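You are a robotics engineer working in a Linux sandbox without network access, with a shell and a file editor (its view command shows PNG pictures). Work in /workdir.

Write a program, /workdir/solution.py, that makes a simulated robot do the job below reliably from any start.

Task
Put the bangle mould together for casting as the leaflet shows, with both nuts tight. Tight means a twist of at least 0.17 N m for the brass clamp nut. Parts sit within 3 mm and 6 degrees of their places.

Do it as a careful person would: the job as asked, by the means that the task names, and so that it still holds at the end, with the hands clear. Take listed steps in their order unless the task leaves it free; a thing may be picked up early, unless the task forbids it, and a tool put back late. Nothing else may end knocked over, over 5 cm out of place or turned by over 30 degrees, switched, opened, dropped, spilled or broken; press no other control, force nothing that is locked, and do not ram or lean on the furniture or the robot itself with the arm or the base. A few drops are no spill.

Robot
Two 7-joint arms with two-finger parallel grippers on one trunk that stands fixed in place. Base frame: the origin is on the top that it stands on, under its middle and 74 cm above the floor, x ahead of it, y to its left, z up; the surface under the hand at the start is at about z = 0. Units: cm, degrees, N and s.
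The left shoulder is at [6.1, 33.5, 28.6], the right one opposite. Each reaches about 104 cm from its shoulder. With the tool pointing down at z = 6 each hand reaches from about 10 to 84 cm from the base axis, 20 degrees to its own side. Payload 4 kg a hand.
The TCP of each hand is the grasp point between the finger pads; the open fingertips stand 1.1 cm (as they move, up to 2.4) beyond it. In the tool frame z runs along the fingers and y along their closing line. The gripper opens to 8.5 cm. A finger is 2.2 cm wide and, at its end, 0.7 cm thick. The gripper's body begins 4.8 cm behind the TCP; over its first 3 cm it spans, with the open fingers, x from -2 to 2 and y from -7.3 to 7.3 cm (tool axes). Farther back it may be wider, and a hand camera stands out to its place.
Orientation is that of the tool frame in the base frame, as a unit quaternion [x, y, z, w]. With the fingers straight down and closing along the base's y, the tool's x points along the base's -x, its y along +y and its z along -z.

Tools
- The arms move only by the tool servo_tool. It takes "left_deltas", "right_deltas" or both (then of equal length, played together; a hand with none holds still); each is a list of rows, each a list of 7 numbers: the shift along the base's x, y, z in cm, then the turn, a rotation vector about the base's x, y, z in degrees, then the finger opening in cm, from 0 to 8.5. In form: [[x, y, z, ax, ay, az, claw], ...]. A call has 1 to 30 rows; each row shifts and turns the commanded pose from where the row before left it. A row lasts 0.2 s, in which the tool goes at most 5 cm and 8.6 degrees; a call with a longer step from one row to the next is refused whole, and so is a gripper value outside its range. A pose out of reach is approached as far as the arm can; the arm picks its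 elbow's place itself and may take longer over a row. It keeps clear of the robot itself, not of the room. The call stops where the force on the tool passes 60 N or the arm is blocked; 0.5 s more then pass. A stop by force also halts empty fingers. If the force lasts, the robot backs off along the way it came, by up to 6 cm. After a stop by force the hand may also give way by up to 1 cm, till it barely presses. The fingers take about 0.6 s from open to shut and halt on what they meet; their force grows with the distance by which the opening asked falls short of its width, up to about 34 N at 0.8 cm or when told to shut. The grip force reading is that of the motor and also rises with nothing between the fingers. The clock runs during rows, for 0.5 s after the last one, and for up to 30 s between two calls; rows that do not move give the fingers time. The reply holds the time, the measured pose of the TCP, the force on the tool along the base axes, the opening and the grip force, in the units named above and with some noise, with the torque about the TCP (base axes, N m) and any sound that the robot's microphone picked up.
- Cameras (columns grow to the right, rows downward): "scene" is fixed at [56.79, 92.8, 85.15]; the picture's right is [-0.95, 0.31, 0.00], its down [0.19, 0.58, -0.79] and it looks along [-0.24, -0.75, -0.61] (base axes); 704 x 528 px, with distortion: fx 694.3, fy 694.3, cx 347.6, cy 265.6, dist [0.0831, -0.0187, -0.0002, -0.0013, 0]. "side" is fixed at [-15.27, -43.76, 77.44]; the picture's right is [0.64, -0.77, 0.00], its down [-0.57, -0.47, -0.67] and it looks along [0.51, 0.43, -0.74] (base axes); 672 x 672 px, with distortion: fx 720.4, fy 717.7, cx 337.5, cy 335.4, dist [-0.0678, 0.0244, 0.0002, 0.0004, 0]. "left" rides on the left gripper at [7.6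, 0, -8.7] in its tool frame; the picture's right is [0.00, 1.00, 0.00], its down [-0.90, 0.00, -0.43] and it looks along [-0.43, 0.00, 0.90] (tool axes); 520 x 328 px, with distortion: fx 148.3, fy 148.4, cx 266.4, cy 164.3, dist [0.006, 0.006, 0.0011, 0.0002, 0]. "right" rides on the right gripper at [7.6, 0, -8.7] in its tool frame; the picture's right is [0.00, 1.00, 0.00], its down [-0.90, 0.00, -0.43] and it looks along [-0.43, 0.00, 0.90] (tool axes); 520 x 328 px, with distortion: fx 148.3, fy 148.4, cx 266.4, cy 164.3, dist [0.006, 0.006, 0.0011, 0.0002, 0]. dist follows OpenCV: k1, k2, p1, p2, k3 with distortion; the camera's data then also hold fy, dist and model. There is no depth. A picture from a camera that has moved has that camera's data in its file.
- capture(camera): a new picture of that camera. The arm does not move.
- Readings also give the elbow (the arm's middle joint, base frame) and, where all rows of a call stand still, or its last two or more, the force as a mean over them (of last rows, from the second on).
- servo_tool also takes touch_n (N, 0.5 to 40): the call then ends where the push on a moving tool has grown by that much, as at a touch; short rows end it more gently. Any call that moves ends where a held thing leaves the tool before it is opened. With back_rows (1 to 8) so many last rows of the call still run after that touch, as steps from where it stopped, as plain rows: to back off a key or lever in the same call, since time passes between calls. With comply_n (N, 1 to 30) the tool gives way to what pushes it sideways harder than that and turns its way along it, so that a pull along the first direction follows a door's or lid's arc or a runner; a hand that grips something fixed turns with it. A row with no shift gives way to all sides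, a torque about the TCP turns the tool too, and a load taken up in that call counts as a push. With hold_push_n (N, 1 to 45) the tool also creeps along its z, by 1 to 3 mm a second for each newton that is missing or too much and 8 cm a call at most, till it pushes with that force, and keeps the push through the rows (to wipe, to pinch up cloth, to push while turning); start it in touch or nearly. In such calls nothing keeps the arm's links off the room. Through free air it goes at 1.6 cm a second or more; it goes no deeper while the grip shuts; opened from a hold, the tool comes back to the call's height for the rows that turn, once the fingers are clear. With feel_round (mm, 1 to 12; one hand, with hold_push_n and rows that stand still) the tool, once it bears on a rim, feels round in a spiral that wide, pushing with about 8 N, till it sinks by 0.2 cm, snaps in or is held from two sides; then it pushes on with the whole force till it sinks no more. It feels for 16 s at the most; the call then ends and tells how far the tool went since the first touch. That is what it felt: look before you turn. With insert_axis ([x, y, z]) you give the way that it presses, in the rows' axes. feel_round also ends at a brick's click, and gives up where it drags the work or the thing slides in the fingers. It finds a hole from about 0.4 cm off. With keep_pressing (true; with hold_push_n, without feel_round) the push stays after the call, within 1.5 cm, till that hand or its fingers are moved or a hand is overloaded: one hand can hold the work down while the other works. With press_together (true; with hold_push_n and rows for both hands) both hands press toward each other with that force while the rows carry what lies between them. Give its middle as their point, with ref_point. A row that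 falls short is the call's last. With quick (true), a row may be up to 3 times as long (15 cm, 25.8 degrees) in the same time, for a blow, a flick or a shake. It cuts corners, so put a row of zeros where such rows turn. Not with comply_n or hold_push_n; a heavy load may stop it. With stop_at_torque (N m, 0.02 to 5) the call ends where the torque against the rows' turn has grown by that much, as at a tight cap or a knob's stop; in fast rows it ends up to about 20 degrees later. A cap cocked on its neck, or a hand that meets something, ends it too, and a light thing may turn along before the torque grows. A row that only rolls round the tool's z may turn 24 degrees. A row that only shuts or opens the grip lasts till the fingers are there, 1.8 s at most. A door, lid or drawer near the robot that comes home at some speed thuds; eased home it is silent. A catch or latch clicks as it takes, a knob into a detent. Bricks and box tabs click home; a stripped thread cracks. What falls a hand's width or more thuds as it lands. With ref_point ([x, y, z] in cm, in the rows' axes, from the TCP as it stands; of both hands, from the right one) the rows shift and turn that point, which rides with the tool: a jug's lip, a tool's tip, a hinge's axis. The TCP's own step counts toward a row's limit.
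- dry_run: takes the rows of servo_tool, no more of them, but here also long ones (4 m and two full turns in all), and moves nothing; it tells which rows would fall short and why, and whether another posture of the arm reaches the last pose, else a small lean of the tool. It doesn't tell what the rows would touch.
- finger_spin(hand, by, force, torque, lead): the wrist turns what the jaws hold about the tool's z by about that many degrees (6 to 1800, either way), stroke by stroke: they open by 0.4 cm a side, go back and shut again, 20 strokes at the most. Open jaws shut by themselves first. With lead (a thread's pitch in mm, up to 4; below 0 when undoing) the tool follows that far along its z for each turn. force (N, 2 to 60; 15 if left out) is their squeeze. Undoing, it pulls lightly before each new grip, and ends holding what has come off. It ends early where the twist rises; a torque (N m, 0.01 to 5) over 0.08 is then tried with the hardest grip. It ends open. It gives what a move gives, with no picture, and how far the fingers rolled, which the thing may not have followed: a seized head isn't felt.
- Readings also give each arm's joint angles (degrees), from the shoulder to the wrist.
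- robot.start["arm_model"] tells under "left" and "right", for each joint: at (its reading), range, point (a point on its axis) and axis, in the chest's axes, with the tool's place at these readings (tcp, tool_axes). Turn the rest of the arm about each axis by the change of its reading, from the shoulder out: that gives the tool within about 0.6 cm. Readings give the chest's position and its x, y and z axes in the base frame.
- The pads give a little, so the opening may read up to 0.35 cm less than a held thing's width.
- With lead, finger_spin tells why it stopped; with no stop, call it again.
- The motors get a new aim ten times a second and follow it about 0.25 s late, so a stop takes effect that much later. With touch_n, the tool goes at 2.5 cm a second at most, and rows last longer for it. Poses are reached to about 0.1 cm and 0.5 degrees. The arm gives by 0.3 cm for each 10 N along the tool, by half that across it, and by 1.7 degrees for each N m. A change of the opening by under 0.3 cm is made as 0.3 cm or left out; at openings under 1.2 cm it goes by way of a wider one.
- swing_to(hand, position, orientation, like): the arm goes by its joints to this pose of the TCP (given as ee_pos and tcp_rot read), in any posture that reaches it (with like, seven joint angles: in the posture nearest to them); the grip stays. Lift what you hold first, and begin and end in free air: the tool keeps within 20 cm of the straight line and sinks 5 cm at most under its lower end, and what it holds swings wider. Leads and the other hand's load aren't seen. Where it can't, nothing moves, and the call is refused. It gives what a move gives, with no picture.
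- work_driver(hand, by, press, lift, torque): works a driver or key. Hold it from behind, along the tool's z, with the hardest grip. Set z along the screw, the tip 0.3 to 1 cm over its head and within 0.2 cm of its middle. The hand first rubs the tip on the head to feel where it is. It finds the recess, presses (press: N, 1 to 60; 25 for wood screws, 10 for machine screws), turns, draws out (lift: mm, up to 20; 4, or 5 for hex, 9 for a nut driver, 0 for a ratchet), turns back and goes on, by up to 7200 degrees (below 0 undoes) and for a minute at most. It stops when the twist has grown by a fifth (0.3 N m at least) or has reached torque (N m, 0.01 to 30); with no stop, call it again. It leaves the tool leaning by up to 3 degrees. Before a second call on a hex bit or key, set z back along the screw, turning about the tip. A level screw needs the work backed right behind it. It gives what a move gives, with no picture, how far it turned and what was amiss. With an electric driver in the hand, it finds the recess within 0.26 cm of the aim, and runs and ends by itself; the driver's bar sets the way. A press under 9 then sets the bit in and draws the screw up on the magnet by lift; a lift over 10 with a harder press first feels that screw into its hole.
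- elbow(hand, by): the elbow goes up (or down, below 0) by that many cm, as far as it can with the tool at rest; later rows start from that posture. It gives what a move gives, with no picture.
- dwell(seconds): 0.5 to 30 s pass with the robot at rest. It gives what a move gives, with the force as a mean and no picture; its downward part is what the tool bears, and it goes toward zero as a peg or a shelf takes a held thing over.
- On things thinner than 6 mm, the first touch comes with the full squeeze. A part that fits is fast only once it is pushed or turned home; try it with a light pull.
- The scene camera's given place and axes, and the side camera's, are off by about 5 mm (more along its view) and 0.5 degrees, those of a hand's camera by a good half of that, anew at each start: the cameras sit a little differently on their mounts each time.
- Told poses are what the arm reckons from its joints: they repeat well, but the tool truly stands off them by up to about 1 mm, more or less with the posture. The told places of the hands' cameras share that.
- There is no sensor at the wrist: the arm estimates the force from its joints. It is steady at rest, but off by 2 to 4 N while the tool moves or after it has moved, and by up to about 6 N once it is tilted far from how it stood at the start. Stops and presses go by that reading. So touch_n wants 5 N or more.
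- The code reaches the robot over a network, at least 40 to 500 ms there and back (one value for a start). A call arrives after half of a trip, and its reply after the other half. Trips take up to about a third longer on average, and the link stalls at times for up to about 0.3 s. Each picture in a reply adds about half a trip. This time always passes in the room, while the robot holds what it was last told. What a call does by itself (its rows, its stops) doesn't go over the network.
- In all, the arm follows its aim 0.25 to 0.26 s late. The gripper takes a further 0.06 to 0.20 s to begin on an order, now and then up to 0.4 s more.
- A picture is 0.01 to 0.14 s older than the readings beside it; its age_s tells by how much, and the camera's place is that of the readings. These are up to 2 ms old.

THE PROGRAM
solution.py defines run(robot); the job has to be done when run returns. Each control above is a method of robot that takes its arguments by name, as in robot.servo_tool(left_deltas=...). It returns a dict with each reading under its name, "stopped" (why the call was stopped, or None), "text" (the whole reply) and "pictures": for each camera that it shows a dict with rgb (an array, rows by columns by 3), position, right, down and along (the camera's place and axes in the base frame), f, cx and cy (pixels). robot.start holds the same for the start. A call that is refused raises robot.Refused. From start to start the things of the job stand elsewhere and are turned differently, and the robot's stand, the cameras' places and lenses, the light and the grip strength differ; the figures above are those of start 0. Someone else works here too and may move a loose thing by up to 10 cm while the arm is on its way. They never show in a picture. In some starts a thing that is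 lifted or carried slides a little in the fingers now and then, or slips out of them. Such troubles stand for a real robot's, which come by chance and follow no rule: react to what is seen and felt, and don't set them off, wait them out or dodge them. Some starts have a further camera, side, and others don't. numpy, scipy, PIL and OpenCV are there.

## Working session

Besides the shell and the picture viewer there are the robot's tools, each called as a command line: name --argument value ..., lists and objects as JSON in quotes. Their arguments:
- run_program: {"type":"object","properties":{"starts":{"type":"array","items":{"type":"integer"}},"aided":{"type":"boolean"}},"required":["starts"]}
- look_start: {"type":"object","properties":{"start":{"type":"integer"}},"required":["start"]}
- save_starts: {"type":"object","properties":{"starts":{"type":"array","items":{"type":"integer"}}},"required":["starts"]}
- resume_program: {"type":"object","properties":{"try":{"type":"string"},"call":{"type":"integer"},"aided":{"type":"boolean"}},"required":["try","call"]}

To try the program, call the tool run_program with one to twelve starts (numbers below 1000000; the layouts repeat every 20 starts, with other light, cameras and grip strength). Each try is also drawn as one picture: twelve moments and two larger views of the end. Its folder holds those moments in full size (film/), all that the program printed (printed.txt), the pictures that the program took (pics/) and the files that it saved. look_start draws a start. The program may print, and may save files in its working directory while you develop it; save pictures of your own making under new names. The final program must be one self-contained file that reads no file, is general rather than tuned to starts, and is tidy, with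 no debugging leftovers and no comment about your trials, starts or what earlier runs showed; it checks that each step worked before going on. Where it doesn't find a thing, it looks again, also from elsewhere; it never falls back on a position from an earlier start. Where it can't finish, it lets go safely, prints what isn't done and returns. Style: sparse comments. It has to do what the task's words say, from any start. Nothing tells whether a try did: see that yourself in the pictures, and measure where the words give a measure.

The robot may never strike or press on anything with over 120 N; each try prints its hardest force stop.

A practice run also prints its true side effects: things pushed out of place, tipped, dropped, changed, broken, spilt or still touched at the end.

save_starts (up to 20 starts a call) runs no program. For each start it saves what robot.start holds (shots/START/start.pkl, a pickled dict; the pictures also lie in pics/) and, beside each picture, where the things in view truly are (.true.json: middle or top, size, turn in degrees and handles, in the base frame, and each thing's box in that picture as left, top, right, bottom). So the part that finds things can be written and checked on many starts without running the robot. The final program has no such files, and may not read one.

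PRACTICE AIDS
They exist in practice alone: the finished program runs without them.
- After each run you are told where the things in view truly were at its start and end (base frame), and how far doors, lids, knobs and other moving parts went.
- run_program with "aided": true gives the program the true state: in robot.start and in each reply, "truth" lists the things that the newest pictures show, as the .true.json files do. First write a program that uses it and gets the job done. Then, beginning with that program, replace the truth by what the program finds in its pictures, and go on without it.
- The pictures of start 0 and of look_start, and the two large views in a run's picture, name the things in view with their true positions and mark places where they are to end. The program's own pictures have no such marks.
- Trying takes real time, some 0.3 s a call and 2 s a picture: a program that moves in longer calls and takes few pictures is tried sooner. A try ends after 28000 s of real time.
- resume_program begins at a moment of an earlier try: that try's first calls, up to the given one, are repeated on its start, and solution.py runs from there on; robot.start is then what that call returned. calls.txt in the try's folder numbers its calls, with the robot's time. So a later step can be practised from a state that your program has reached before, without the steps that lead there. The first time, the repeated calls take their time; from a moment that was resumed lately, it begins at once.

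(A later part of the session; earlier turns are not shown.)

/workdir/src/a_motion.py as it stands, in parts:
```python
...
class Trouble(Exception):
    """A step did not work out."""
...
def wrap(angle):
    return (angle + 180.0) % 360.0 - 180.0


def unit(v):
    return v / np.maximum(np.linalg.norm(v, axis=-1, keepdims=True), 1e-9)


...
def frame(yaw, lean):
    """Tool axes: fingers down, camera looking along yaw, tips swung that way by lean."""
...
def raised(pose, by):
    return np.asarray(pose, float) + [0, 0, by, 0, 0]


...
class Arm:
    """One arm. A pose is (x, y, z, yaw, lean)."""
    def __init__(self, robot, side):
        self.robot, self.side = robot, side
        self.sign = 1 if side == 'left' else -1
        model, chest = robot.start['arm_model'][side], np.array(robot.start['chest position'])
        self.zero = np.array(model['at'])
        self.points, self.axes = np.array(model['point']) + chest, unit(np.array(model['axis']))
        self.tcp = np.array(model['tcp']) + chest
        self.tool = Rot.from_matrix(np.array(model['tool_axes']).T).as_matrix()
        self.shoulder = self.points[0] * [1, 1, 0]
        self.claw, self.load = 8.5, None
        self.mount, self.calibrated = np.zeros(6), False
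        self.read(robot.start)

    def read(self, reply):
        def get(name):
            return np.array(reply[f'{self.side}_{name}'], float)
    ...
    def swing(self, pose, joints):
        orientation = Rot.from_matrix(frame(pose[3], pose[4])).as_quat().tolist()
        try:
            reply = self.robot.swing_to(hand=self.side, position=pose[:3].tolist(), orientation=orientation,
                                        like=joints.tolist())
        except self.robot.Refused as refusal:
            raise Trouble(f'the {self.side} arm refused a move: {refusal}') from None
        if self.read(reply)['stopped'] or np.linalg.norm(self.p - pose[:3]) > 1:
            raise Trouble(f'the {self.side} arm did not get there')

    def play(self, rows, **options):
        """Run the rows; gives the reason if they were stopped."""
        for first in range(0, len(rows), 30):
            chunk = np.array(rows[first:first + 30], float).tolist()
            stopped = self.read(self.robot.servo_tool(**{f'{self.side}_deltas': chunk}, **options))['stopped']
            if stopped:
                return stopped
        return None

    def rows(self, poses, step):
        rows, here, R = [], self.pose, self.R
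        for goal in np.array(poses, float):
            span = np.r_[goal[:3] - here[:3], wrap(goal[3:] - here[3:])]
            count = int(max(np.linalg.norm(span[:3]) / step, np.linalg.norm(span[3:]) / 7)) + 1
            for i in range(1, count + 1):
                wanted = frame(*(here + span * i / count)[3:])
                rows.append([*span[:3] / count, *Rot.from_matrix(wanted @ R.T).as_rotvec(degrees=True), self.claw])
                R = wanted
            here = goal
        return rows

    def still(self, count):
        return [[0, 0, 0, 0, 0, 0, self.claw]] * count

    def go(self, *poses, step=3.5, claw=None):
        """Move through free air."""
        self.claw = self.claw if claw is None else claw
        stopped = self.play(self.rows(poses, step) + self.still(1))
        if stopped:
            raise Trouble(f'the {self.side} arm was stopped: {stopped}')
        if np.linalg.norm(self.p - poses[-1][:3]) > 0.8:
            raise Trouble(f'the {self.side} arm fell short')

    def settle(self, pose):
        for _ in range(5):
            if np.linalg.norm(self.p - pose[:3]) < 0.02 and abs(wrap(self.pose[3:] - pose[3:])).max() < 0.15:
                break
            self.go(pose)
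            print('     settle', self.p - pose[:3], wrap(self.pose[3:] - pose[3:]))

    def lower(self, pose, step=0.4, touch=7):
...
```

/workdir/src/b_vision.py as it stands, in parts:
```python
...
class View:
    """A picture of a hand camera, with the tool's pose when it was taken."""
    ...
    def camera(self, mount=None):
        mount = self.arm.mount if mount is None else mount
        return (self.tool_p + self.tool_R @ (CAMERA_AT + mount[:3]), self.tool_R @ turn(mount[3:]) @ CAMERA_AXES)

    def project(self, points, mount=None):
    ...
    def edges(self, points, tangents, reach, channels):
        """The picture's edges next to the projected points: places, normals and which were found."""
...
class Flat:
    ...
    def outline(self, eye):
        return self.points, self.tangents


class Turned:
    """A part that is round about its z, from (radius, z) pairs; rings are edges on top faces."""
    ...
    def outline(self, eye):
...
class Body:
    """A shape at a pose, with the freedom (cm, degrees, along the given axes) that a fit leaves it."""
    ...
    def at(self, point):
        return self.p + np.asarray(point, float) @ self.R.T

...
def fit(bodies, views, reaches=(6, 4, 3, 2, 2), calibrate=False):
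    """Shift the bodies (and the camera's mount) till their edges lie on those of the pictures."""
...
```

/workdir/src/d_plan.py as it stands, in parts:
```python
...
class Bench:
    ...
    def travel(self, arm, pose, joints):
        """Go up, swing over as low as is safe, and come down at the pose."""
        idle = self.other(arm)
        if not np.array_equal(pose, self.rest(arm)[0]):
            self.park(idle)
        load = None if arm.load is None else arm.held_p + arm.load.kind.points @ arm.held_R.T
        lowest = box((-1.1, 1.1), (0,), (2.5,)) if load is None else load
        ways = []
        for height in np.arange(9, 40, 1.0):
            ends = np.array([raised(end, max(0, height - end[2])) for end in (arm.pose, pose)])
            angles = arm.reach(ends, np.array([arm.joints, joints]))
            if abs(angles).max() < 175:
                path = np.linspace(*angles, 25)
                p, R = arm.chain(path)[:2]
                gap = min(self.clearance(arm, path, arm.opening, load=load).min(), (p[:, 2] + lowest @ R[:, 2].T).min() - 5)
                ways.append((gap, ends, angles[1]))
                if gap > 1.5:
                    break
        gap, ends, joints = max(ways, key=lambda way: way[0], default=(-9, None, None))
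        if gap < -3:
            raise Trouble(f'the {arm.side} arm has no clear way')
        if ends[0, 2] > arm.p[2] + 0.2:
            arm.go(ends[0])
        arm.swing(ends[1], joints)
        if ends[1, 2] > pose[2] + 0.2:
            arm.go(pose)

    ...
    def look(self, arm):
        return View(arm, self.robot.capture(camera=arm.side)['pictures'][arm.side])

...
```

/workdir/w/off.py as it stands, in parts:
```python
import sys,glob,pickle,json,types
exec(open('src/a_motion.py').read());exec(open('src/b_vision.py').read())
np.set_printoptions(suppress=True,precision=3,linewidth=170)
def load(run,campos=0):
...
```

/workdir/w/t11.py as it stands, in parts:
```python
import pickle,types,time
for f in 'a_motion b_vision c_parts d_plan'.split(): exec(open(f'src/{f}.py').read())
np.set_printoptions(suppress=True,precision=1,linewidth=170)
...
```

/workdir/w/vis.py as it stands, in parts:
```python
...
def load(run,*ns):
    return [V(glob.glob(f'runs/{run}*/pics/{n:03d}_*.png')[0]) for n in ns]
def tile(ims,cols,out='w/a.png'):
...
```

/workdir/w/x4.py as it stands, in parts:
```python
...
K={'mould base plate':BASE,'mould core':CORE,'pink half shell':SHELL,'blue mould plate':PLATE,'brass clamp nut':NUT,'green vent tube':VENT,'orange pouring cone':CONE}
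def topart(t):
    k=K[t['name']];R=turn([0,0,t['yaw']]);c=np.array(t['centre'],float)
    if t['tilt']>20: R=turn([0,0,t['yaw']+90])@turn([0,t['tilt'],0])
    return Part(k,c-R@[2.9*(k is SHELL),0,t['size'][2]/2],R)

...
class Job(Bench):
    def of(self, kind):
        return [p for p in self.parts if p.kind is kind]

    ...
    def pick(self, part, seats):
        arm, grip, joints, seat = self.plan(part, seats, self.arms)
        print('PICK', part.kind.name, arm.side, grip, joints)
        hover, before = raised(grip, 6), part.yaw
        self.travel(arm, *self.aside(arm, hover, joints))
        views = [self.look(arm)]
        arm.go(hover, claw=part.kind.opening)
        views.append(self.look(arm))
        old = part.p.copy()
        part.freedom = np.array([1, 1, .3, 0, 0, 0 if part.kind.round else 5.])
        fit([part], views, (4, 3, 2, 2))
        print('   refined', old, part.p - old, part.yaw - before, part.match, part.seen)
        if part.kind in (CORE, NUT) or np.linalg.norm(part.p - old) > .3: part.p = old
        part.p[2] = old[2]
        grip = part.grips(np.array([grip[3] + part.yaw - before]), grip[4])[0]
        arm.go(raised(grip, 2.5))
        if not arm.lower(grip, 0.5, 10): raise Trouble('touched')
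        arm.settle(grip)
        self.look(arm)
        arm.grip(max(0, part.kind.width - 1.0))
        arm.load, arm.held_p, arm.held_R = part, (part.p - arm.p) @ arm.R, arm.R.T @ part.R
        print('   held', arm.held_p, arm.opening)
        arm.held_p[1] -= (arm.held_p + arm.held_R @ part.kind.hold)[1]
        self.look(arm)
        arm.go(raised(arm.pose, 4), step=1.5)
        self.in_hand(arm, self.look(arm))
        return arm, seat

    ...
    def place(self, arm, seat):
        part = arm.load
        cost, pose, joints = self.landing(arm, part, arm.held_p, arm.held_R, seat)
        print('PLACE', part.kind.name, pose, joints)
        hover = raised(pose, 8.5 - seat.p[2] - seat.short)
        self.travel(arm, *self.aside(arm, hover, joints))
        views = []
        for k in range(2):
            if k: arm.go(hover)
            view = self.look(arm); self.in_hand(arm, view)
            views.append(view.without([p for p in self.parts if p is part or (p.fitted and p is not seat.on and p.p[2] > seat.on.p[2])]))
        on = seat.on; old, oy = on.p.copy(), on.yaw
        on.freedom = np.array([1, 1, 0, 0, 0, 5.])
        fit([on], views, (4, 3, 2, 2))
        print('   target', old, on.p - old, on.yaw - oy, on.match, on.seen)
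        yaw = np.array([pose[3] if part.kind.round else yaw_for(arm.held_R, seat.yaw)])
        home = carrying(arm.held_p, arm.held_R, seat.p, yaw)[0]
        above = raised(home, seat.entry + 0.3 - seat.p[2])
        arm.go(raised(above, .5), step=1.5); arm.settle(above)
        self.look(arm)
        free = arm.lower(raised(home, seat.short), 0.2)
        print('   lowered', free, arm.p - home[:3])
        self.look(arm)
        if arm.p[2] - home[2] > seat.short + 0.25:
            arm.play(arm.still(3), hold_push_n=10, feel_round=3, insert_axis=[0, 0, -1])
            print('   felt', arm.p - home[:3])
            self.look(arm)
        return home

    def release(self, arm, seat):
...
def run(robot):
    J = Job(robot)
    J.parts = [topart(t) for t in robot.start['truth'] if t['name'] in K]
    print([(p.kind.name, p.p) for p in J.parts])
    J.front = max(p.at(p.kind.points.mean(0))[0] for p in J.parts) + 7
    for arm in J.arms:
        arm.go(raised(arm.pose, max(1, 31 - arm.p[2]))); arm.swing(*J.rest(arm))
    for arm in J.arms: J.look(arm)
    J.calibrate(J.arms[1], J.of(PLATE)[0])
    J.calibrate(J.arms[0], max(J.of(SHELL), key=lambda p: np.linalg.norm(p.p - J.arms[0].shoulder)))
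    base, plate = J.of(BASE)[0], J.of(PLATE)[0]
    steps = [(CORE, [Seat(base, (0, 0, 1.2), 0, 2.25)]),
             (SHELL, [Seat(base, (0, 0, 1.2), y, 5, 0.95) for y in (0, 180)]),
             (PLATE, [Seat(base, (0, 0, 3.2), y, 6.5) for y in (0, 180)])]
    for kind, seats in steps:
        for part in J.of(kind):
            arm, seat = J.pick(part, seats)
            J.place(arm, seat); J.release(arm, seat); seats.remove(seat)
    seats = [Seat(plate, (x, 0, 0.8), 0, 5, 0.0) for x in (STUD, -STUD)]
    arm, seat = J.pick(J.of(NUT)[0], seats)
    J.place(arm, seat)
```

run_program --starts '[7]' --aided true

```text
start 7: the program ran to its end; ended at 75 s after 46 calls; force stops 0; side effects: none; picture: runs/008_start7/film.png
truly, at the start (base frame, cm): mould base plate middle [37.2, -1.5, 2.5], turned 103.0 degrees; mould core middle [29.6, 21.0, 3.2], turned -90.0 degrees; pink half shell middle [39.8, 26.2, 1.5], turned -90.0 degrees; pink half shell middle [39.8, 15.8, 1.5], turned 90.0 degrees; blue mould plate middle [39.8, -25.0, 1.6], turned -90.0 degrees; orange pouring cone middle [28.3, -18.5, 3.1], turned -90.0 degrees; green vent tube middle [31.3, -22.4, 2.5], turned -78.0 degrees; brass clamp nut middle [31.9, -27.0, 1.8], turned 155.0 degrees; brass clamp nut middle [38.4, -34.0, 1.8], turned 63.0 degrees; leaflet middle [61.9, -4.8, 13.3], turned -88.0 degrees; grey felt tray middle [35.8, 21.0, 0.6], turned -90.0 degrees; black felt tray middle [35.8, -25.0, 0.9], turned -90.0 degrees
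truly, at the end (base frame, cm): mould base plate middle [37.2, -1.5, 2.5], turned 103.0 degrees; mould core middle [29.6, 21.0, 3.2], turned -90.0 degrees; pink half shell middle [39.8, 26.2, 1.5], turned -90.0 degrees; pink half shell middle [39.8, 15.8, 1.5], turned 90.0 degrees; blue mould plate middle [39.8, -25.0, 1.6], turned -90.0 degrees; orange pouring cone middle [28.3, -18.5, 3.1], turned -90.0 degrees; green vent tube middle [31.3, -22.4, 2.5], turned -78.0 degrees; brass clamp nut middle [31.9, -27.0, 1.8], turned 155.0 degrees; brass clamp nut middle [38.4, -34.0, 1.8], turned 63.0 degrees; grey felt tray middle [35.8, 21.0, 0.6], turned -90.0 degrees; black felt tray middle [35.8, -25.0, 0.9], turned -90.0 degrees; leaflet middle [61.9, -4.8, 13.3], turned -88.0 degrees
5 56.8 servo_tool r  [33.11, -1.68, 10.65] F [0.8, -0.7, -1.0] T [0.24, -0.05, -0.13] w 8.5 0.0 J [48, 30, -1, 109, 1, 41, -30]
ERR [0, 0, 1.0] 1 1 {} [-0.01  0.02  0.05] [-0.3  -0.07] tilt 0.25
  #36 58.6 servo_tool r {'touch_n': 7} [33.08, -1.67, 9.62] F [0.0, -1.0, 1.8] T [0.4, -0.2, 0.08] w 8.5 0.1 J [48, 31, -1, 110, 1, 40, -30]
ERR [0, 0, -0.2] 5 1 {'touch_n': 7} [-0.04  0.03  0.02] [-0.3  -0.07] tilt 0.25
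  #37 59.7 servo_tool r  [33.15, -1.66, 10.58] F [0.9, -0.6, -0.6] T [0.15, 0.02, 0.02] w 8.5 0.1 J [48, 30, -1, 109, 1, 41, -30]
ERR [0, 0, 1.0] 1 1 {} [ 0.03  0.04 -0.02] [-0.3  -0.07] tilt 0.25
  #38 61.5 servo_tool r {'touch_n': 7} [33.12, -1.67, 9.58] F [1.4, -2.0, 1.0] T [0.4, 0.11, 0.29] w 8.5 0.0 J [48, 31, -1, 110, 1, 40, -30]
ERR [0, 0, -0.2] 5 1 {'touch_n': 7} [-0.    0.03 -0.02] [-0.3  -0.07] tilt 0.25
  #39 62.6 servo_tool r  [33.13, -1.7, 10.6] F [1.0, -1.8, -0.6] T [0.38, 0.09, -0.31] w 8.5 0.0 J [48, 30, -1, 109, 1, 41, -30]
ERR [0, 0, 1.0] 1 1 {} [ 0.01 -0.   -0.  ] [-0.3  -0.07] tilt 0.25
  #40 64.5 servo_tool r {'touch_n': 7} [33.11, -1.68, 9.6] F [1.3, -1.9, 1.4] T [0.18, 0.16, -0.18] w 8.5 0.0 J [48, 31, -1, 110, 1, 40, -30]
ERR [0, 0, -0.2] 5 1 {'touch_n': 7} [-0.01  0.02 -0.  ] [-0.3  -0.07] tilt 0.25
  #41 67.1 servo_tool r  [33.11, -1.68, 9.6] F [1.4, -2.0, 1.5] T [0.2, 0.17, -0.17] w 8.5 0.0 J [48, 31, -1, 110, 1, 40, -30]
ERR [0, 0, 0] 0 10 {} [-0.01  0.02 -0.  ] [-0.3  -0.07] tilt 0.25
  #42 69.8 servo_tool r  [33.11, -1.68, 9.6] F [1.4, -2.1, 1.4] T [0.22, 0.18, -0.17] w 8.5 0.0 J [48, 31, -1, 110, 1, 40, -30]
ERR [0, 0, 0] 0 10 {} [-0.01  0.02 -0.  ] [-0.3  -0.07] tilt 0.25
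  #43 72.4 servo_tool r  [33.11, -1.68, 9.6] F [1.6, -2.0, 1.2] T [0.2, 0.19, -0.17] w 8.5 0.1 J [48, 31, -1, 110, 1, 40, -30]
ERR [0, 0, 0] 0 10 {} [-0.01  0.02 -0.  ] [-0.3  -0.07] tilt 0.25
  #44 73.3 servo_tool r {'comply_n': 10} [33.11, -1.68, 9.6] F [1.3, -1.8, 1.4] T [0.17, 0.16, -0.17] w 8.5 0.1 J [48, 31, -1, 110, 1, 40, -30]
ERR [0, 0, 0] 0 1 {'comply_n': 10} [-0.01  0.02 -0.  ] [-0.3  -0.07] tilt 0.25
  #45 74.1 servo_tool r {'comply_n': 10} [33.11, -1.68, 9.6] F [1.5, -1.9, 1.4] T [0.18, 0.19, -0.18] w 8.5 0.0 J [48, 31, -1, 110, 1, 40, -30]
ERR [0, 0, 0] 0 1 {'comply_n': 10} [-0.01  0.02 -0.  ] [-0.3  -0.07] tilt 0.25
  #46 74.9 servo_tool r {'comply_n': 10} [33.11, -1.68, 9.6] F [1.3, -1.9, 1.3] T [0.2, 0.17, -0.17] w 8.5 0.1 J [48, 31, -1, 110, 1, 40, -30]
ERR [0, 0, 0] 0 1 {'comply_n': 10} [-0.01  0.02 -0.  ] [-0.3  -0.07] tilt 0.25
```

```bash
cd /workdir; grep ERR runs/008_start7/printed.txt | cut -c1-150; python3 - <<'E'
import pickle
log=pickle.load(open('runs/008_start7/log.pkl','rb'))
for n,k,o in log[5:14]: print(o['t'],o['right_ee_pos'],o['right_tcp_rot'],o['right_joint angles'])
print(log[7][2]['text'])
E
```

```text
ERR [0, 0, 0] 0 1 {} [-0.02 -0.03  0.01] [-0.3  -0.07] tilt 0.25
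ERR [0, 0, 0] 0 1 {} [-0.02 -0.03  0.01] [-0.3  -0.07] tilt 0.25
ERR [0, 0, 0] 0 1 {} [-0.02 -0.03  0.01] [-0.3  -0.07] tilt 0.25
ERR [0, 0, 0] 0 1 {} [-0.02 -0.03  0.01] [-0.3  -0.07] tilt 0.25
ERR [0, 0, 0] 0 1 {} [-0.02 -0.03  0.01] [-0.3  -0.07] tilt 0.25
ERR dwell [-0.02 -0.03  0.01]
ERR dwell [-0.02 -0.03  0.01]
ERR [0.02, 0, 0] 1 1 {} [-0.04 -0.03  0.01] [-0.3  -0.07] tilt 0.25
ERR [0.02, 0, 0] 1 1 {} [0.02 0.03 0.  ] [-0.3  -0.07] tilt 0.25
ERR [0.02, 0, 0] 1 1 {} [-0.    0.03  0.01] [-0.3  -0.07] tilt 0.25
ERR [0.02, 0, 0] 1 1 {} [-0.02  0.03  0.01] [-0.3  -0.07] tilt 0.25
ERR [0.02, 0, 0] 1 1 {} [-0.04  0.03  0.01] [-0.3  -0.07] tilt 0.25
ERR [0.02, 0, 0] 1 1 {} [-0.06  0.03  0.01] [-0.3  -0.07] tilt 0.25
ERR [0, 0.05, 0] 1 1 {} [-0.06 -0.02  0.01] [-0.3  -0.07] tilt 0.25
ERR [0, 0.05, 0] 1 1 {} [ 0.03 -0.01 -0.01] [-0.3  -0.07] tilt 0.25
ERR [0, 0.05, 0] 1 1 {} [-0.04  0.02  0.  ] [-0.3  -0.07] tilt 0.25
ERR [0, 0.05, 0] 1 1 {} [-0.04 -0.04  0.  ] [-0.3  -0.07] tilt 0.25
ERR [0, 0.05, 0] 1 1 {} [ 0.05 -0.03 -0.02] [-0.3  -0.07] tilt 0.25
ERR [0, 0.05, 0] 1 1 {} [-0.    0.02 -0.01] [-0.3  -0.07] tilt 0.25
ERR [0, 0, -0.2] 1 1 {} [-0.04  0.01 -0.05] [-0.3  -0.07] tilt 0.25
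ERR [0, 0, -0.2] 1 1 {} [-0.01 -0.   -0.05] [-0.3  -0.07] tilt 0.25
ERR [0, 0, -0.2] 1 1 {} [-0.02 -0.01  0.04] [-0.3  -0.07] tilt 0.25
ERR [0, 0, -0.2] 1 1 {} [-0.01  0.02  0.02] [-0.3   0.04] tilt 0.23
ERR [0, 0, -0.2] 1 1 {} [-0.01  0.04  0.01] [-0.3  -0.07] tilt 0.25
ERR [0, 0, -0.2] 1 1 {} [0.02 0.04 0.02] [-0.3  -0.07] tilt 0.25
ERR [0, 0, -0.1] 3 4 {} [-0.    0.04 -0.  ] [-0.3  -0.07] tilt 0.25
ERR [0, 0, -0.1] 3 4 {} [-0.01  0.05  0.03] [-0.3  -0.07] tilt 0.25
ERR [0, 0, -0.1] 3 4 {} [-0.    0.04  0.05] [-0.3  -0.07] tilt 0.25
ERR [0, 0, -0.1] 3 4 {} [-0.07  0.01  0.01] [-0.3  -0.07] tilt 0.25
ERR [0, 0, 1.0] 1 1 {} [-0.01  0.02  0.05] [-0.3  -0.07] tilt 0.25
ERR [0, 0, -0.2] 5 1 {'touch_n': 7} [-0.04  0.03  0.02] [-0.3  -0.07] tilt 0.25
ERR [0, 0, 1.0] 1 1 {} [ 0.03  0.04 -0.02] [-0.3  -0.07] tilt 0.25
ERR [0, 0, -0.2] 5 1 {'touch_n': 7} [-0.    0.03 -0.02] [-0.3  -0.07] tilt 0.25
ERR [0, 0, 1.0] 1 1 {} [ 0.01 -0.   -0.  ] [-0.3  -0.07] tilt 0.25
ERR [0, 0, -0.2] 5 1 {'touch_n': 7} [-0.01  0.02 -0.  ] [-0.3  -0.07] tilt 0.25
ERR [0, 0, 0] 0 10 {} [-0.01  0.02 -0.  ] [-0.3  -0.07] tilt 0.25
ERR [0, 0, 0] 0 10 {} [-0.01  0.02 -0.  ] [-0.3  -0.07] tilt 0.25
ERR [0, 0, 0] 0 10 {} [-0.01  0.02 -0.  ] [-0.3  -0.07] tilt 0.25
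ERR [0, 0, 0] 0 1 {'comply_n': 10} [-0.01  0.02 -0.  ] [-0.3  -0.07] tilt 0.25
ERR [0, 0, 0] 0 1 {'comply_n': 10} [-0.01  0.02 -0.  ] [-0.3  -0.07] tilt 0.25
ERR [0, 0, 0] 0 1 {'comply_n': 10} [-0.01  0.02 -0.  ] [-0.3  -0.07] tilt 0.25
21.1 [32.95, -1.99, 11.97] [0.985, 0.172, 0.001, 0.003] [48.4, 27.8, -0.8, 109.0, 1.0, 43.4, -30.2]
21.9 [32.98, -2.03, 12.01] [0.985, 0.171, 0.001, 0.002] [48.3, 27.7, -0.9, 109.0, 0.9, 43.3, -30.1]
22.7 [32.98, -2.03, 12.01] [0.985, 0.171, 0.001, 0.002] [48.3, 27.7, -0.9, 109.0, 0.9, 43.3, -30.1]
23.6 [32.98, -2.03, 12.01] [0.985, 0.171, 0.001, 0.002] [48.3, 27.7, -0.9, 109.0, 0.9, 43.3, -30.1]
24.4 [32.98, -2.03, 12.01] [0.985, 0.171, 0.001, 0.002] [48.3, 27.7, -0.9, 109.0, 0.9, 43.3, -30.1]
25.2 [32.98, -2.03, 12.01] [0.985, 0.171, 0.001, 0.002] [48.3, 27.7, -0.9, 109.0, 0.9, 43.3, -30.1]
26.9 [32.98, -2.03, 12.01] [0.985, 0.171, 0.001, 0.002] [48.3, 27.7, -0.9, 109.0, 0.9, 43.3, -30.1]
28.5 [32.98, -2.03, 12.01] [0.985, 0.171, 0.001, 0.002] [48.3, 27.7, -0.9, 109.0, 0.9, 43.3, -30.1]
29.6 [32.98, -2.03, 12.01] [0.985, 0.171, 0.001, 0.002] [48.3, 27.7, -0.9, 109.0, 0.9, 43.3, -30.1]
t: 22.7
left_ee_pos: [30.01, 34.02, 24.99]
left_tcp_rot: [1.0, 0.0, -0.002, 0.001]
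left_contact_force: [-0.7, -1.5, 1.8]
left_mean force: [-0.71, -1.6, 1.79]
left_wrist_torque: [0.24, -0.13, -0.04]
left_gripper_width: 8.5
left_grip_force: 0.0
left_joint angles: [-1.3, -5.1, 1.4, 122.7, 0.1, 62.6, 2.7]
left_elbow: [2.19, 33.5, 70.52]
right_ee_pos: [32.98, -2.03, 12.01]
right_tcp_rot: [0.985, 0.171, 0.001, 0.002]
right_contact_force: [1.2, -1.8, -0.5]
right_mean force: [1.27, -1.93, -0.53]
right_wrist_torque: [0.26, -0.04, -0.08]
right_gripper_width: 8.5
right_grip_force: 0.0
right_joint angles: [48.3, 27.7, -0.9, 109.0, 0.9, 43.3, -30.1]
right_elbow: [19.39, -18.69, 65.8]
right joints allow a turn about the tool's z of: [210.0, -270.0]
chest position: [-0.0, -0.0, 28.58]
chest axes: [[1.0, 0.0, 0.0], [0.0, 1.0, 0.0], [0.0, 0.0, 1.0]]
```

```bash
cd /workdir; python3 - <<'E'
s=open('src/a_motion.py').read()
a=s.index("    def play(")
s=s[:a]+'''    def play(self, rows, **options):
        """Run the rows; gives the reason if they were stopped."""
        stopped = None
        for first in range(0, len(rows), 30):
            chunk = np.array(rows[first:first + 30], float).tolist()
            stopped = self.read(self.robot.servo_tool(**{f'{self.side}_deltas': chunk}, **options))['stopped']
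            if stopped:
                break
        self.aim = self.pose
        return stopped

    def move(self, pose, step, **options):
        """Go straight from the commanded pose to this one; gives the reason if that was stopped."""
        span = np.r_[pose[:3] - self.aim[:3], wrap(pose[3:] - self.aim[3:])]
        count = int(max(np.linalg.norm(span[:3]) / step, np.linalg.norm(span[3:]) / 7)) + 1
        frames = frame(*np.linspace(self.aim[3:], self.aim[3:] + span[3:], count + 1).T)
        frames[0] = frames[0] if self.aim is not self.pose else self.R
        turns = Rot.from_matrix(frames[1:] @ frames[:-1].transpose(0, 2, 1)).as_rotvec(degrees=True)
        stopped = self.play([[*span[:3] / count, *by, self.claw] for by in turns] + self.still(1), **options)
        if not stopped and np.linalg.norm(self.p - pose[:3]) > 0.6:
            stopped = 'it fell short'
        if not stopped:
            self.aim = np.array(pose, float)
        return stopped

    def still(self, count):
        return [[0, 0, 0, 0, 0, 0, self.claw]] * count

    def go(self, pose, step=3.5, claw=None):
        """Move through free air."""
        self.claw = self.claw if claw is None else claw
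        stopped = self.move(pose, step)
        if stopped:
            raise Trouble(f'the {self.side} arm was stopped: {stopped}')

    def lower(self, pose, step=0.4, touch=7):
        """Go down gently; tells whether nothing was in the way."""
        return not self.move(pose, step, touch_n=touch)

    def grip(self, opening):
        self.claw, aim = float(np.clip(opening, 0, 8.5)), self.aim
        if not self.play(self.still(3)):
            self.aim = aim
'''
s=s.replace('''        self.read(robot.start)

''','''        self.read(robot.start)
        self.aim = self.pose

''')
s=s.replace('''        if self.read(reply)['stopped'] or np.linalg.norm(self.p - pose[:3]) > 1:
            raise Trouble(f'the {self.side} arm did not get there')
''','''        self.read(reply)
        self.aim = self.pose
        if reply['stopped'] or np.linalg.norm(self.p - pose[:3]) > 1:
            raise Trouble(f'the {self.side} arm did not get there')
        self.aim = np.array(pose, float)
''')
open('src/a_motion.py','w').write(s)
s=open('src/d_plan.py').read()
s=s.replace("for end in (arm.pose, pose)","for end in (arm.aim, pose)")
open('src/d_plan.py','w').write(s)
s=open('w/x4.py').read()
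s=s.replace("        arm.settle(grip)\n","").replace("arm.go(raised(above, .5), step=1.5); arm.settle(above)","arm.go(above, step=1.0); print('   above', arm.pose - above)")
s=s.replace("raised(arm.pose","raised(arm.aim")
s=s.replace('''        for part in J.of(kind):
            arm, seat = J.pick(part, seats)
            J.place(arm, seat); J.release(arm, seat); seats.remove(seat)
''','''        for part in J.of(kind):
            for k in range(3):
                try:
                    arm, seat = J.pick(part, seats)
                    J.place(arm, seat); J.release(arm, seat); seats.remove(seat)
                    break
                except Trouble as e:
                    print('TROUBLE', e)
                    arm = [a for a in J.arms if a.load][0]; arm.load = None; arm.grip(8.5); arm.go(raised(arm.aim, 5))
                    J.look(arm)
                    T = [topart(t) for t in robot.dwell(seconds=.5)['truth'] if K.get(t['name']) is kind]
                    t = min(T, key=lambda t: np.linalg.norm(t.p[:2] - arm.p[:2])); part.p, part.R = t.p, t.R
''')
s=s.replace("part.p[2] = old[2]","part.p[2] = round(old[2] * 2) / 2")
open('w/x4.py','w').write(s)
E
cat src/a_motion.py src/b_vision.py src/c_parts.py src/d_plan.py w/x4.py w/dbg.py > solution.py
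```

```text
(no output)
```

run_program --starts '[7]' --aided true

```text
start 7: the program crashed; ended at 142 s after 61 calls; force stops 0; side effects: none; picture: runs/009_start7/film.png
truly, at the start (base frame, cm): mould base plate middle [37.2, -1.5, 2.5], turned 103.0 degrees; mould core middle [29.6, 21.0, 3.2], turned -90.0 degrees; pink half shell middle [39.8, 26.2, 1.5], turned -90.0 degrees; pink half shell middle [39.8, 15.8, 1.5], turned 90.0 degrees; blue mould plate middle [39.8, -25.0, 1.6], turned -90.0 degrees; orange pouring cone middle [28.3, -18.5, 3.1], turned -90.0 degrees; green vent tube middle [31.3, -22.4, 2.5], turned -78.0 degrees; brass clamp nut middle [31.9, -27.0, 1.8], turned 155.0 degrees; brass clamp nut middle [38.4, -34.0, 1.8], turned 63.0 degrees; leaflet middle [61.9, -4.8, 13.3], turned -88.0 degrees; grey felt tray middle [35.8, 21.0, 0.6], turned -90.0 degrees; black felt tray middle [35.8, -25.0, 0.9], turned -90.0 degrees
truly, at the end (base frame, cm): mould base plate middle [37.1, -1.5, 2.5], turned 103.0 degrees; mould core middle [37.1, -1.5, 3.9], turned -56.0 degrees; pink half shell middle [39.8, 26.2, 1.5], turned -90.0 degrees; pink half shell middle [39.8, 15.8, 1.5], turned 90.0 degrees; blue mould plate middle [39.8, -25.0, 1.6], turned -90.0 degrees; orange pouring cone middle [28.3, -18.5, 3.1], turned -90.0 degrees; green vent tube middle [31.3, -22.4, 2.5], turned -78.0 degrees; brass clamp nut middle [31.9, -27.0, 1.8], turned 155.0 degrees; brass clamp nut middle [38.4, -34.0, 1.8], turned 63.0 degrees; leaflet middle [61.9, -4.8, 13.3], turned -88.0 degrees; grey felt tray middle [35.8, 21.0, 0.6], turned -90.0 degrees; black felt tray middle [35.8, -25.0, 0.9], turned -90.0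 degrees
.17 -0.03  0.81] [ 0.5  -0.74  0.  ] 0.9074669063333906 0.6666666666666666
   target [37.2 -1.5  0. ] [ 0.02 -0.    0.  ] -0.10790223885086903 0.921155761688012 0.7681159420289855
  #53 118.4 servo_tool l  [37.19, -1.43, 7.89] F [-1.1, -2.7, 1.4] T [0.3, -0.19, 0.06] w 1.57 34.1 J [48, 37, 0, 101, 0, 42, -3]
   above [-0.01  0.03  0.    0.08 -0.12]
  #54 capture {'camera': 'left'}
  #55 120.7 servo_tool l {'touch_n': 7} [37.2, -1.48, 7.2] F [-2.4, -1.5, 1.4] T [0.28, -0.33, 0.0] w 1.57 34.0 J [48, 38, 0, 101, 0, 41, -3] stopped in row 7 (left hand): the force on the tool changed by as much as was asked; the commanded pose now lies on the row's line, as far along as the tool got
   lowered False [-0.   -0.02  0.66]
  #56 capture {'camera': 'left'}
  #57 138.2 servo_tool l {'hold_push_n': 10, 'feel_round': 3, 'insert_axis': [0, 0, -1]} [37.15, -1.47, 7.16] F [-11.1, 0.8, 11.7] T [0.08, 0.02, 0.0] w 1.57 34.5 J [46, 38, -1, 101, 0, 41, -2] the left tool went since the first touch: [-0.06, 0.03, -0.04]
   felt [-0.05 -0.01  0.62]
  #58 capture {'camera': 'left'}
  #59 140.2 servo_tool l  [37.15, -1.48, 7.16] F [-1.1, 0.2, 2.1] T [0.07, -0.16, 0.01] w 2.17 0.1 J [47, 38, -1, 101, 0, 41, -2]
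  #60 capture {'camera': 'left'}
  #61 142.1 servo_tool l  [37.74, -1.2, 11.81] F [-2.4, -1.2, -0.4] T [0.25, -0.46, -0.04] w 2.17 0.1 J [46, 33, -1, 99, 0, 48, -2]
TROUBLE the left arm was stopped: it fell short
Traceback (most recent call last):
  File "solution.py", line 780, in run
    J.place(arm, seat); J.release(arm, seat); seats.remove(seat)
                        ~~~~~~~~~^^^^^^^^^^^
  File "solution.py", line 758, in release
    arm.go(raised(arm.aim, 5), step=1.5)
    ~~~~~~^^^^^^^^^^^^^^^^^^^^^^^^^^^^^^
  File "solution.py", line 177, in go
    raise Trouble(f'the {self.side} arm was stopped: {stopped}')
<run_path>.Trouble: the left arm was stopped: it fell short

During handling of the above exception, another exception occurred:

Traceback (most recent call last):
  File "solution.py", line 820, in run
    _run(spy)
    ~~~~^^^^^
  File "solution.py", line 784, in run
    arm = [a for a in J.arms if a.load][0]; arm.load = None; arm.grip(8.5); arm.go(raised(arm.aim, 5))
          ~~~~~~~~~~~~~~~~~~~~~~~~~~~~~^^^
IndexError: list index out of range
```

```bash
cd /workdir; sed -n '/PICK/,$p' runs/009_start7/printed.txt | grep -v capture | sed -e 's/ T \[[^]]*\]//' -e "s/{'position[^}]*}//" | cut -c1-230
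```

```text
PICK core left [ 29.6   21.     5.91 105.     0.  ] [ 26.67  24.31   0.   138.75   0.    16.94  48.34]
  #37 100.6 swing_to l  [27.84, 27.75, 11.87] F [-1.6, -1.1, 1.2] w 8.5 0.1 J [13, 9, 0, 141, 0, 30, 62]
  #39 102.6 servo_tool l  [29.61, 20.96, 11.88] F [-1.7, 1.4, 1.2] w 3.46 0.1 J [24, 14, -3, 134, 1, 32, 47]
   refined [29.6  21.    0.55] [ 0.02  0.06 -0.18] 0.0 0.9354816753130423 1.0
  #41 104.1 servo_tool l  [29.62, 21.0, 8.35] F [0.2, -0.9, 2.0] w 3.46 0.1 J [24, 20, -3, 137, 2, 23, 46]
  #42 106.2 servo_tool l {'touch_n': 10} [29.64, 21.04, 5.85] F [-2.0, -1.4, 3.2] w 3.46 0.1 J [25, 24, -2, 139, 3, 16, 46]
  #44 108.0 servo_tool l  [29.63, 21.05, 5.84] F [-2.0, -1.1, 3.3] w 1.57 34.1 J [25, 24, -2, 139, 3, 16, 46]
   held [0.02 0.05 5.34] 1.57
  #46 109.7 servo_tool l  [29.55, 21.0, 9.85] F [-0.3, 0.0, -0.7] w 1.57 33.7 J [24, 17, -4, 136, 2, 27, 46]
   in hand [-0.13 -0.01  0.18] [-0.   -0.19  0.  ] 0.9222647224381714 0.6805555555555556
PLACE core [ 37.18  -1.46   6.54 135.    -0.18] [ 47.71  38.41   0.   101.53   0.01  39.87  -2.71]
  #48 111.2 servo_tool l  [29.55, 21.03, 12.01] F [-1.5, -0.3, 0.4] w 1.57 34.1 J [23, 13, -4, 134, 2, 32, 47]
  #49 114.6 swing_to l  [32.25, 3.45, 13.84] F [-1.0, 0.0, 0.1] w 1.57 33.7 J [48, 24, 0, 111, 0, 45, -3]
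   in hand [-0.16 -0.03  0.22] [ 0.44 -0.41  0.  ] 0.8830601420985399 0.6620689655172414
  #51 116.1 servo_tool l  [37.24, -1.49, 13.83] F [-2.1, -0.7, 0.6] w 1.57 33.8 J [48, 31, 0, 98, 0, 51, -3]
   in hand [-0.17 -0.03  0.81] [ 0.5  -0.74  0.  ] 0.9074669063333906 0.6666666666666666
   target [37.2 -1.5  0. ] [ 0.02 -0.    0.  ] -0.10790223885086903 0.921155761688012 0.7681159420289855
  #53 118.4 servo_tool l  [37.19, -1.43, 7.89] F [-1.1, -2.7, 1.4] w 1.57 34.1 J [48, 37, 0, 101, 0, 42, -3]
   above [-0.01  0.03  0.    0.08 -0.12]
  #55 120.7 servo_tool l {'touch_n': 7} [37.2, -1.48, 7.2] F [-2.4, -1.5, 1.4] w 1.57 34.0 J [48, 38, 0, 101, 0, 41, -3] stopped in row 7 (left hand): the force on the tool changed by as much as was asked; the commanded pose now l
   lowered False [-0.   -0.02  0.66]
  #57 138.2 servo_tool l {'hold_push_n': 10, 'feel_round': 3, 'insert_axis': [0, 0, -1]} [37.15, -1.47, 7.16] F [-11.1, 0.8, 11.7] w 1.57 34.5 J [46, 38, -1, 101, 0, 41, -2] the left tool went since the first touch: [-0.06, 0.03, 
   felt [-0.05 -0.01  0.62]
  #59 140.2 servo_tool l  [37.15, -1.48, 7.16] F [-1.1, 0.2, 2.1] w 2.17 0.1 J [47, 38, -1, 101, 0, 41, -2]
  #61 142.1 servo_tool l  [37.74, -1.2, 11.81] F [-2.4, -1.2, -0.4] w 2.17 0.1 J [46, 33, -1, 99, 0, 48, -2]
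TROUBLE the left arm was stopped: it fell short
Traceback (most recent call last):
  File "solution.py", line 780, in run
    J.place(arm, seat); J.release(arm, seat); seats.remove(seat)
                        ~~~~~~~~~^^^^^^^^^^^
  File "solution.py", line 758, in release
    arm.go(raised(arm.aim, 5), step=1.5)
    ~~~~~~^^^^^^^^^^^^^^^^^^^^^^^^^^^^^^
  File "solution.py", line 177, in go
    raise Trouble(f'the {self.side} arm was stopped: {stopped}')
<run_path>.Trouble: the left arm was stopped: it fell short

During handling of the above exception, another exception occurred:

Traceback (most recent call last):
  File "solution.py", line 820, in run
    _run(spy)
    ~~~~^^^^^
  File "solution.py", line 784, in run
    arm = [a for a in J.arms if a.load][0]; arm.load = None; arm.grip(8.5); arm.go(raised(arm.aim, 5))
          ~~~~~~~~~~~~~~~~~~~~~~~~~~~~~^^^
IndexError: list index out of range
```

```bash
cd /workdir; cat > w/off.py <<'E'
import sys,glob,pickle,json,types,os,time
for _f in 'a_motion b_vision c_parts d_plan'.split(): exec(open(f'src/{_f}.py').read())
np.set_printoptions(suppress=True,precision=3,linewidth=170)
def load(run,mounts=None):
    d=glob.glob(f'runs/{run}*')[0] if '_' not in run else 'runs/'+run
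    log=pickle.load(open(d+'/log.pkl','rb'))
    rob=types.SimpleNamespace(start=log[0][2]);arms={}
    for h in('left','right'):
        a=arms[h]=Arm(rob,h)
        for l in open(d+'/printed.txt'):
            if l.startswith('calib '+h): a.mount=np.array(l.split('[')[1].split(']')[0].split(),float);a.calibrated=True
    files=[f for f in sorted(glob.glob(d+'/pics/*.png'),key=lambda f:int(f.split('/')[-1].split('_')[0])) if '/000_' not in f];V={}
    files=files[-sum(len(o['pictures']) for _,_,o in log[1:]):]
    for i,(name,kw,o) in enumerate(log[1:],1):
        if 't' in o:
            for a in arms.values(): a.read(o)
        for cam,pic in o['pictures'].items():
            f=files.pop(0)
            if cam in arms:
                pic=dict(pic,rgb=cv2.imread(f)[...,::-1]);v=View(arms[cam],pic);v.name=f'{i}';v.call=i;v.truth=o.get('truth');v.pic=pic;V[i]=v
    return arms,V,log
def draw(v,bodies,sc=3,crop=None,hand=False,at=None):
    im=v.rgb[...,::-1].astype(np.uint8).copy()
    if hand: im[~v.clear]=im[~v.clear]//2+np.array([90,0,0],np.uint8)
    im=cv2.resize(im,None,fx=sc,fy=sc,interpolation=cv2.INTER_CUBIC);U=[]
    for b in bodies:
        P,T=b.shape.outline((v.camera()[0]-b.p)@b.R);uv=(v.project(b.at(P))+.5)*sc-.5;U.append(uv)
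        for u in uv: cv2.circle(im,tuple(np.round(u*16).astype(int).tolist()),14,(255,0,255) if len(U)%2 else (255,255,0),-1,cv2.LINE_AA,4)
    if crop:
        c=(np.vstack(U).min(0)+np.vstack(U).max(0))/2 if at is None else v.project(np.array(at,float))*sc;im=cv2.getRectSubPix(im,(crop,crop),(float(round(c[0])),float(round(c[1]))))
    cv2.putText(im,v.name,(3,14),0,.5,(0,0,255),1);return im
def rect(v,o,ex,ey,w,h,ppc=60,grid=1):
    a=np.arange(-w/2,w/2,1/ppc);b=np.arange(h/2,-h/2,-1/ppc);A,B=np.meshgrid(a,b)
    uv=v.project(np.array(o,float)+A[...,None]*np.array(ex)+B[...,None]*np.array(ey)).astype(np.float32)
    im=np.clip(cv2.remap(v.rgb,uv,None,cv2.INTER_CUBIC),0,255)[...,::-1].astype(np.uint8).copy()
    if grid:
        for i in np.arange(-20,20,grid):
            for j in np.arange(-20,20,grid):
                cv2.drawMarker(im,(int(round((i+w/2)*ppc)),int(round((h/2-j)*ppc))),(255,255,0) if i and j else (255,0,255),cv2.MARKER_CROSS,5,1)
    cv2.putText(im,v.name,(3,14),0,.5,(0,0,255),1);return im
def sidev(v,o,axis,w,h,ppc=80,grid=.5):
    axis=np.array(axis,float);ex=unit(np.cross(o-v.camera()[0],axis));return rect(v,o,ex,axis,w,h,ppc,grid)
def tile(ims,cols,out='w/a.png'):
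    H=max(i.shape[0] for i in ims);W=max(i.shape[1] for i in ims)
    ims=[cv2.copyMakeBorder(i,0,H-i.shape[0],0,W-i.shape[1],0) for i in ims]
    while len(ims)%cols: ims.append(ims[0]*0)
    cv2.imwrite(out,np.vstack([np.hstack(ims[i:i+cols]) for i in range(0,len(ims),cols)]))
def tune(make,x0,bodies,names,sc=5,crop=300):
    def cost(x):
        c=0;sh=make(x)
        for b,vs in bodies:
            for v in vs:
                P,T=sh.outline((v.camera()[0]-b.p)@b.R);t,n,f,s=v.edges(b.at(P),T@b.R.T,3,sh.channels)
                r=((v.project(b.at(P))-t)*n).sum(1);c+=np.mean(np.where(f,np.log1p((r/.6)**2),2.5)[s])
        return c
    x=np.array(x0,float)
    for it in range(4):
        for b,vs in bodies: b.shape=make(x);fit([b],vs,(4,3,2))
        for i in range(len(x)):
            d=np.array([-.1,-.05,-.02,0,.02,.05,.1])/(1+(it>=2));x[i]+=d[np.argmin([cost(x+np.eye(len(x))[i]*k) for k in d])]
    print(dict(zip(names.split(),x.round(3).tolist())),[(b.p,round(b.match,2)) for b,_ in bodies])
    return [draw(v,[b],sc,crop) for b,vs in bodies for v in vs]
E
cat > w/t12.py <<'E'
exec(open('w/off.py').read())
arms,V,log=load('009');print(list(V),arms['left'].mount)
mk=lambda x:Turned([(x[0],0),(x[0],x[1]),(x[2],x[1]+.001),(x[2],x[3])],[(x[4],x[1])])
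b=Body(None,[29.6,21,.5],np.eye(3),(.5,.5,0,0,0,0))
ims=tune(mk,[3.15,2,.75,5.3,3.15],[(b,[V[k] for k in(38,40,43,45)])],'R h r H ring',4,450)
print(arms['left'].mount)
ims+=[draw(V[k],[],4,450,at=V[k].tool_p+[0,0,-3]) for k in (52,54,56,60)]
tile(ims,4)
E
python3 w/t12.py
```

```text
[5, 6, 8, 12, 16, 20, 24, 28, 32, 36, 38, 40, 43, 45, 47, 50, 52, 54, 56, 58, 60] [-0.07  0.11  0.18  0.24  0.07 -0.01]
{'R': 3.12, 'h': 1.985, 'r': 0.64, 'H': 5.25, 'ring': 3.13} [(array([29.625, 21.053,  0.5  ]), np.float64(0.93))]
[-0.07  0.11  0.18  0.24  0.07 -0.01]
```

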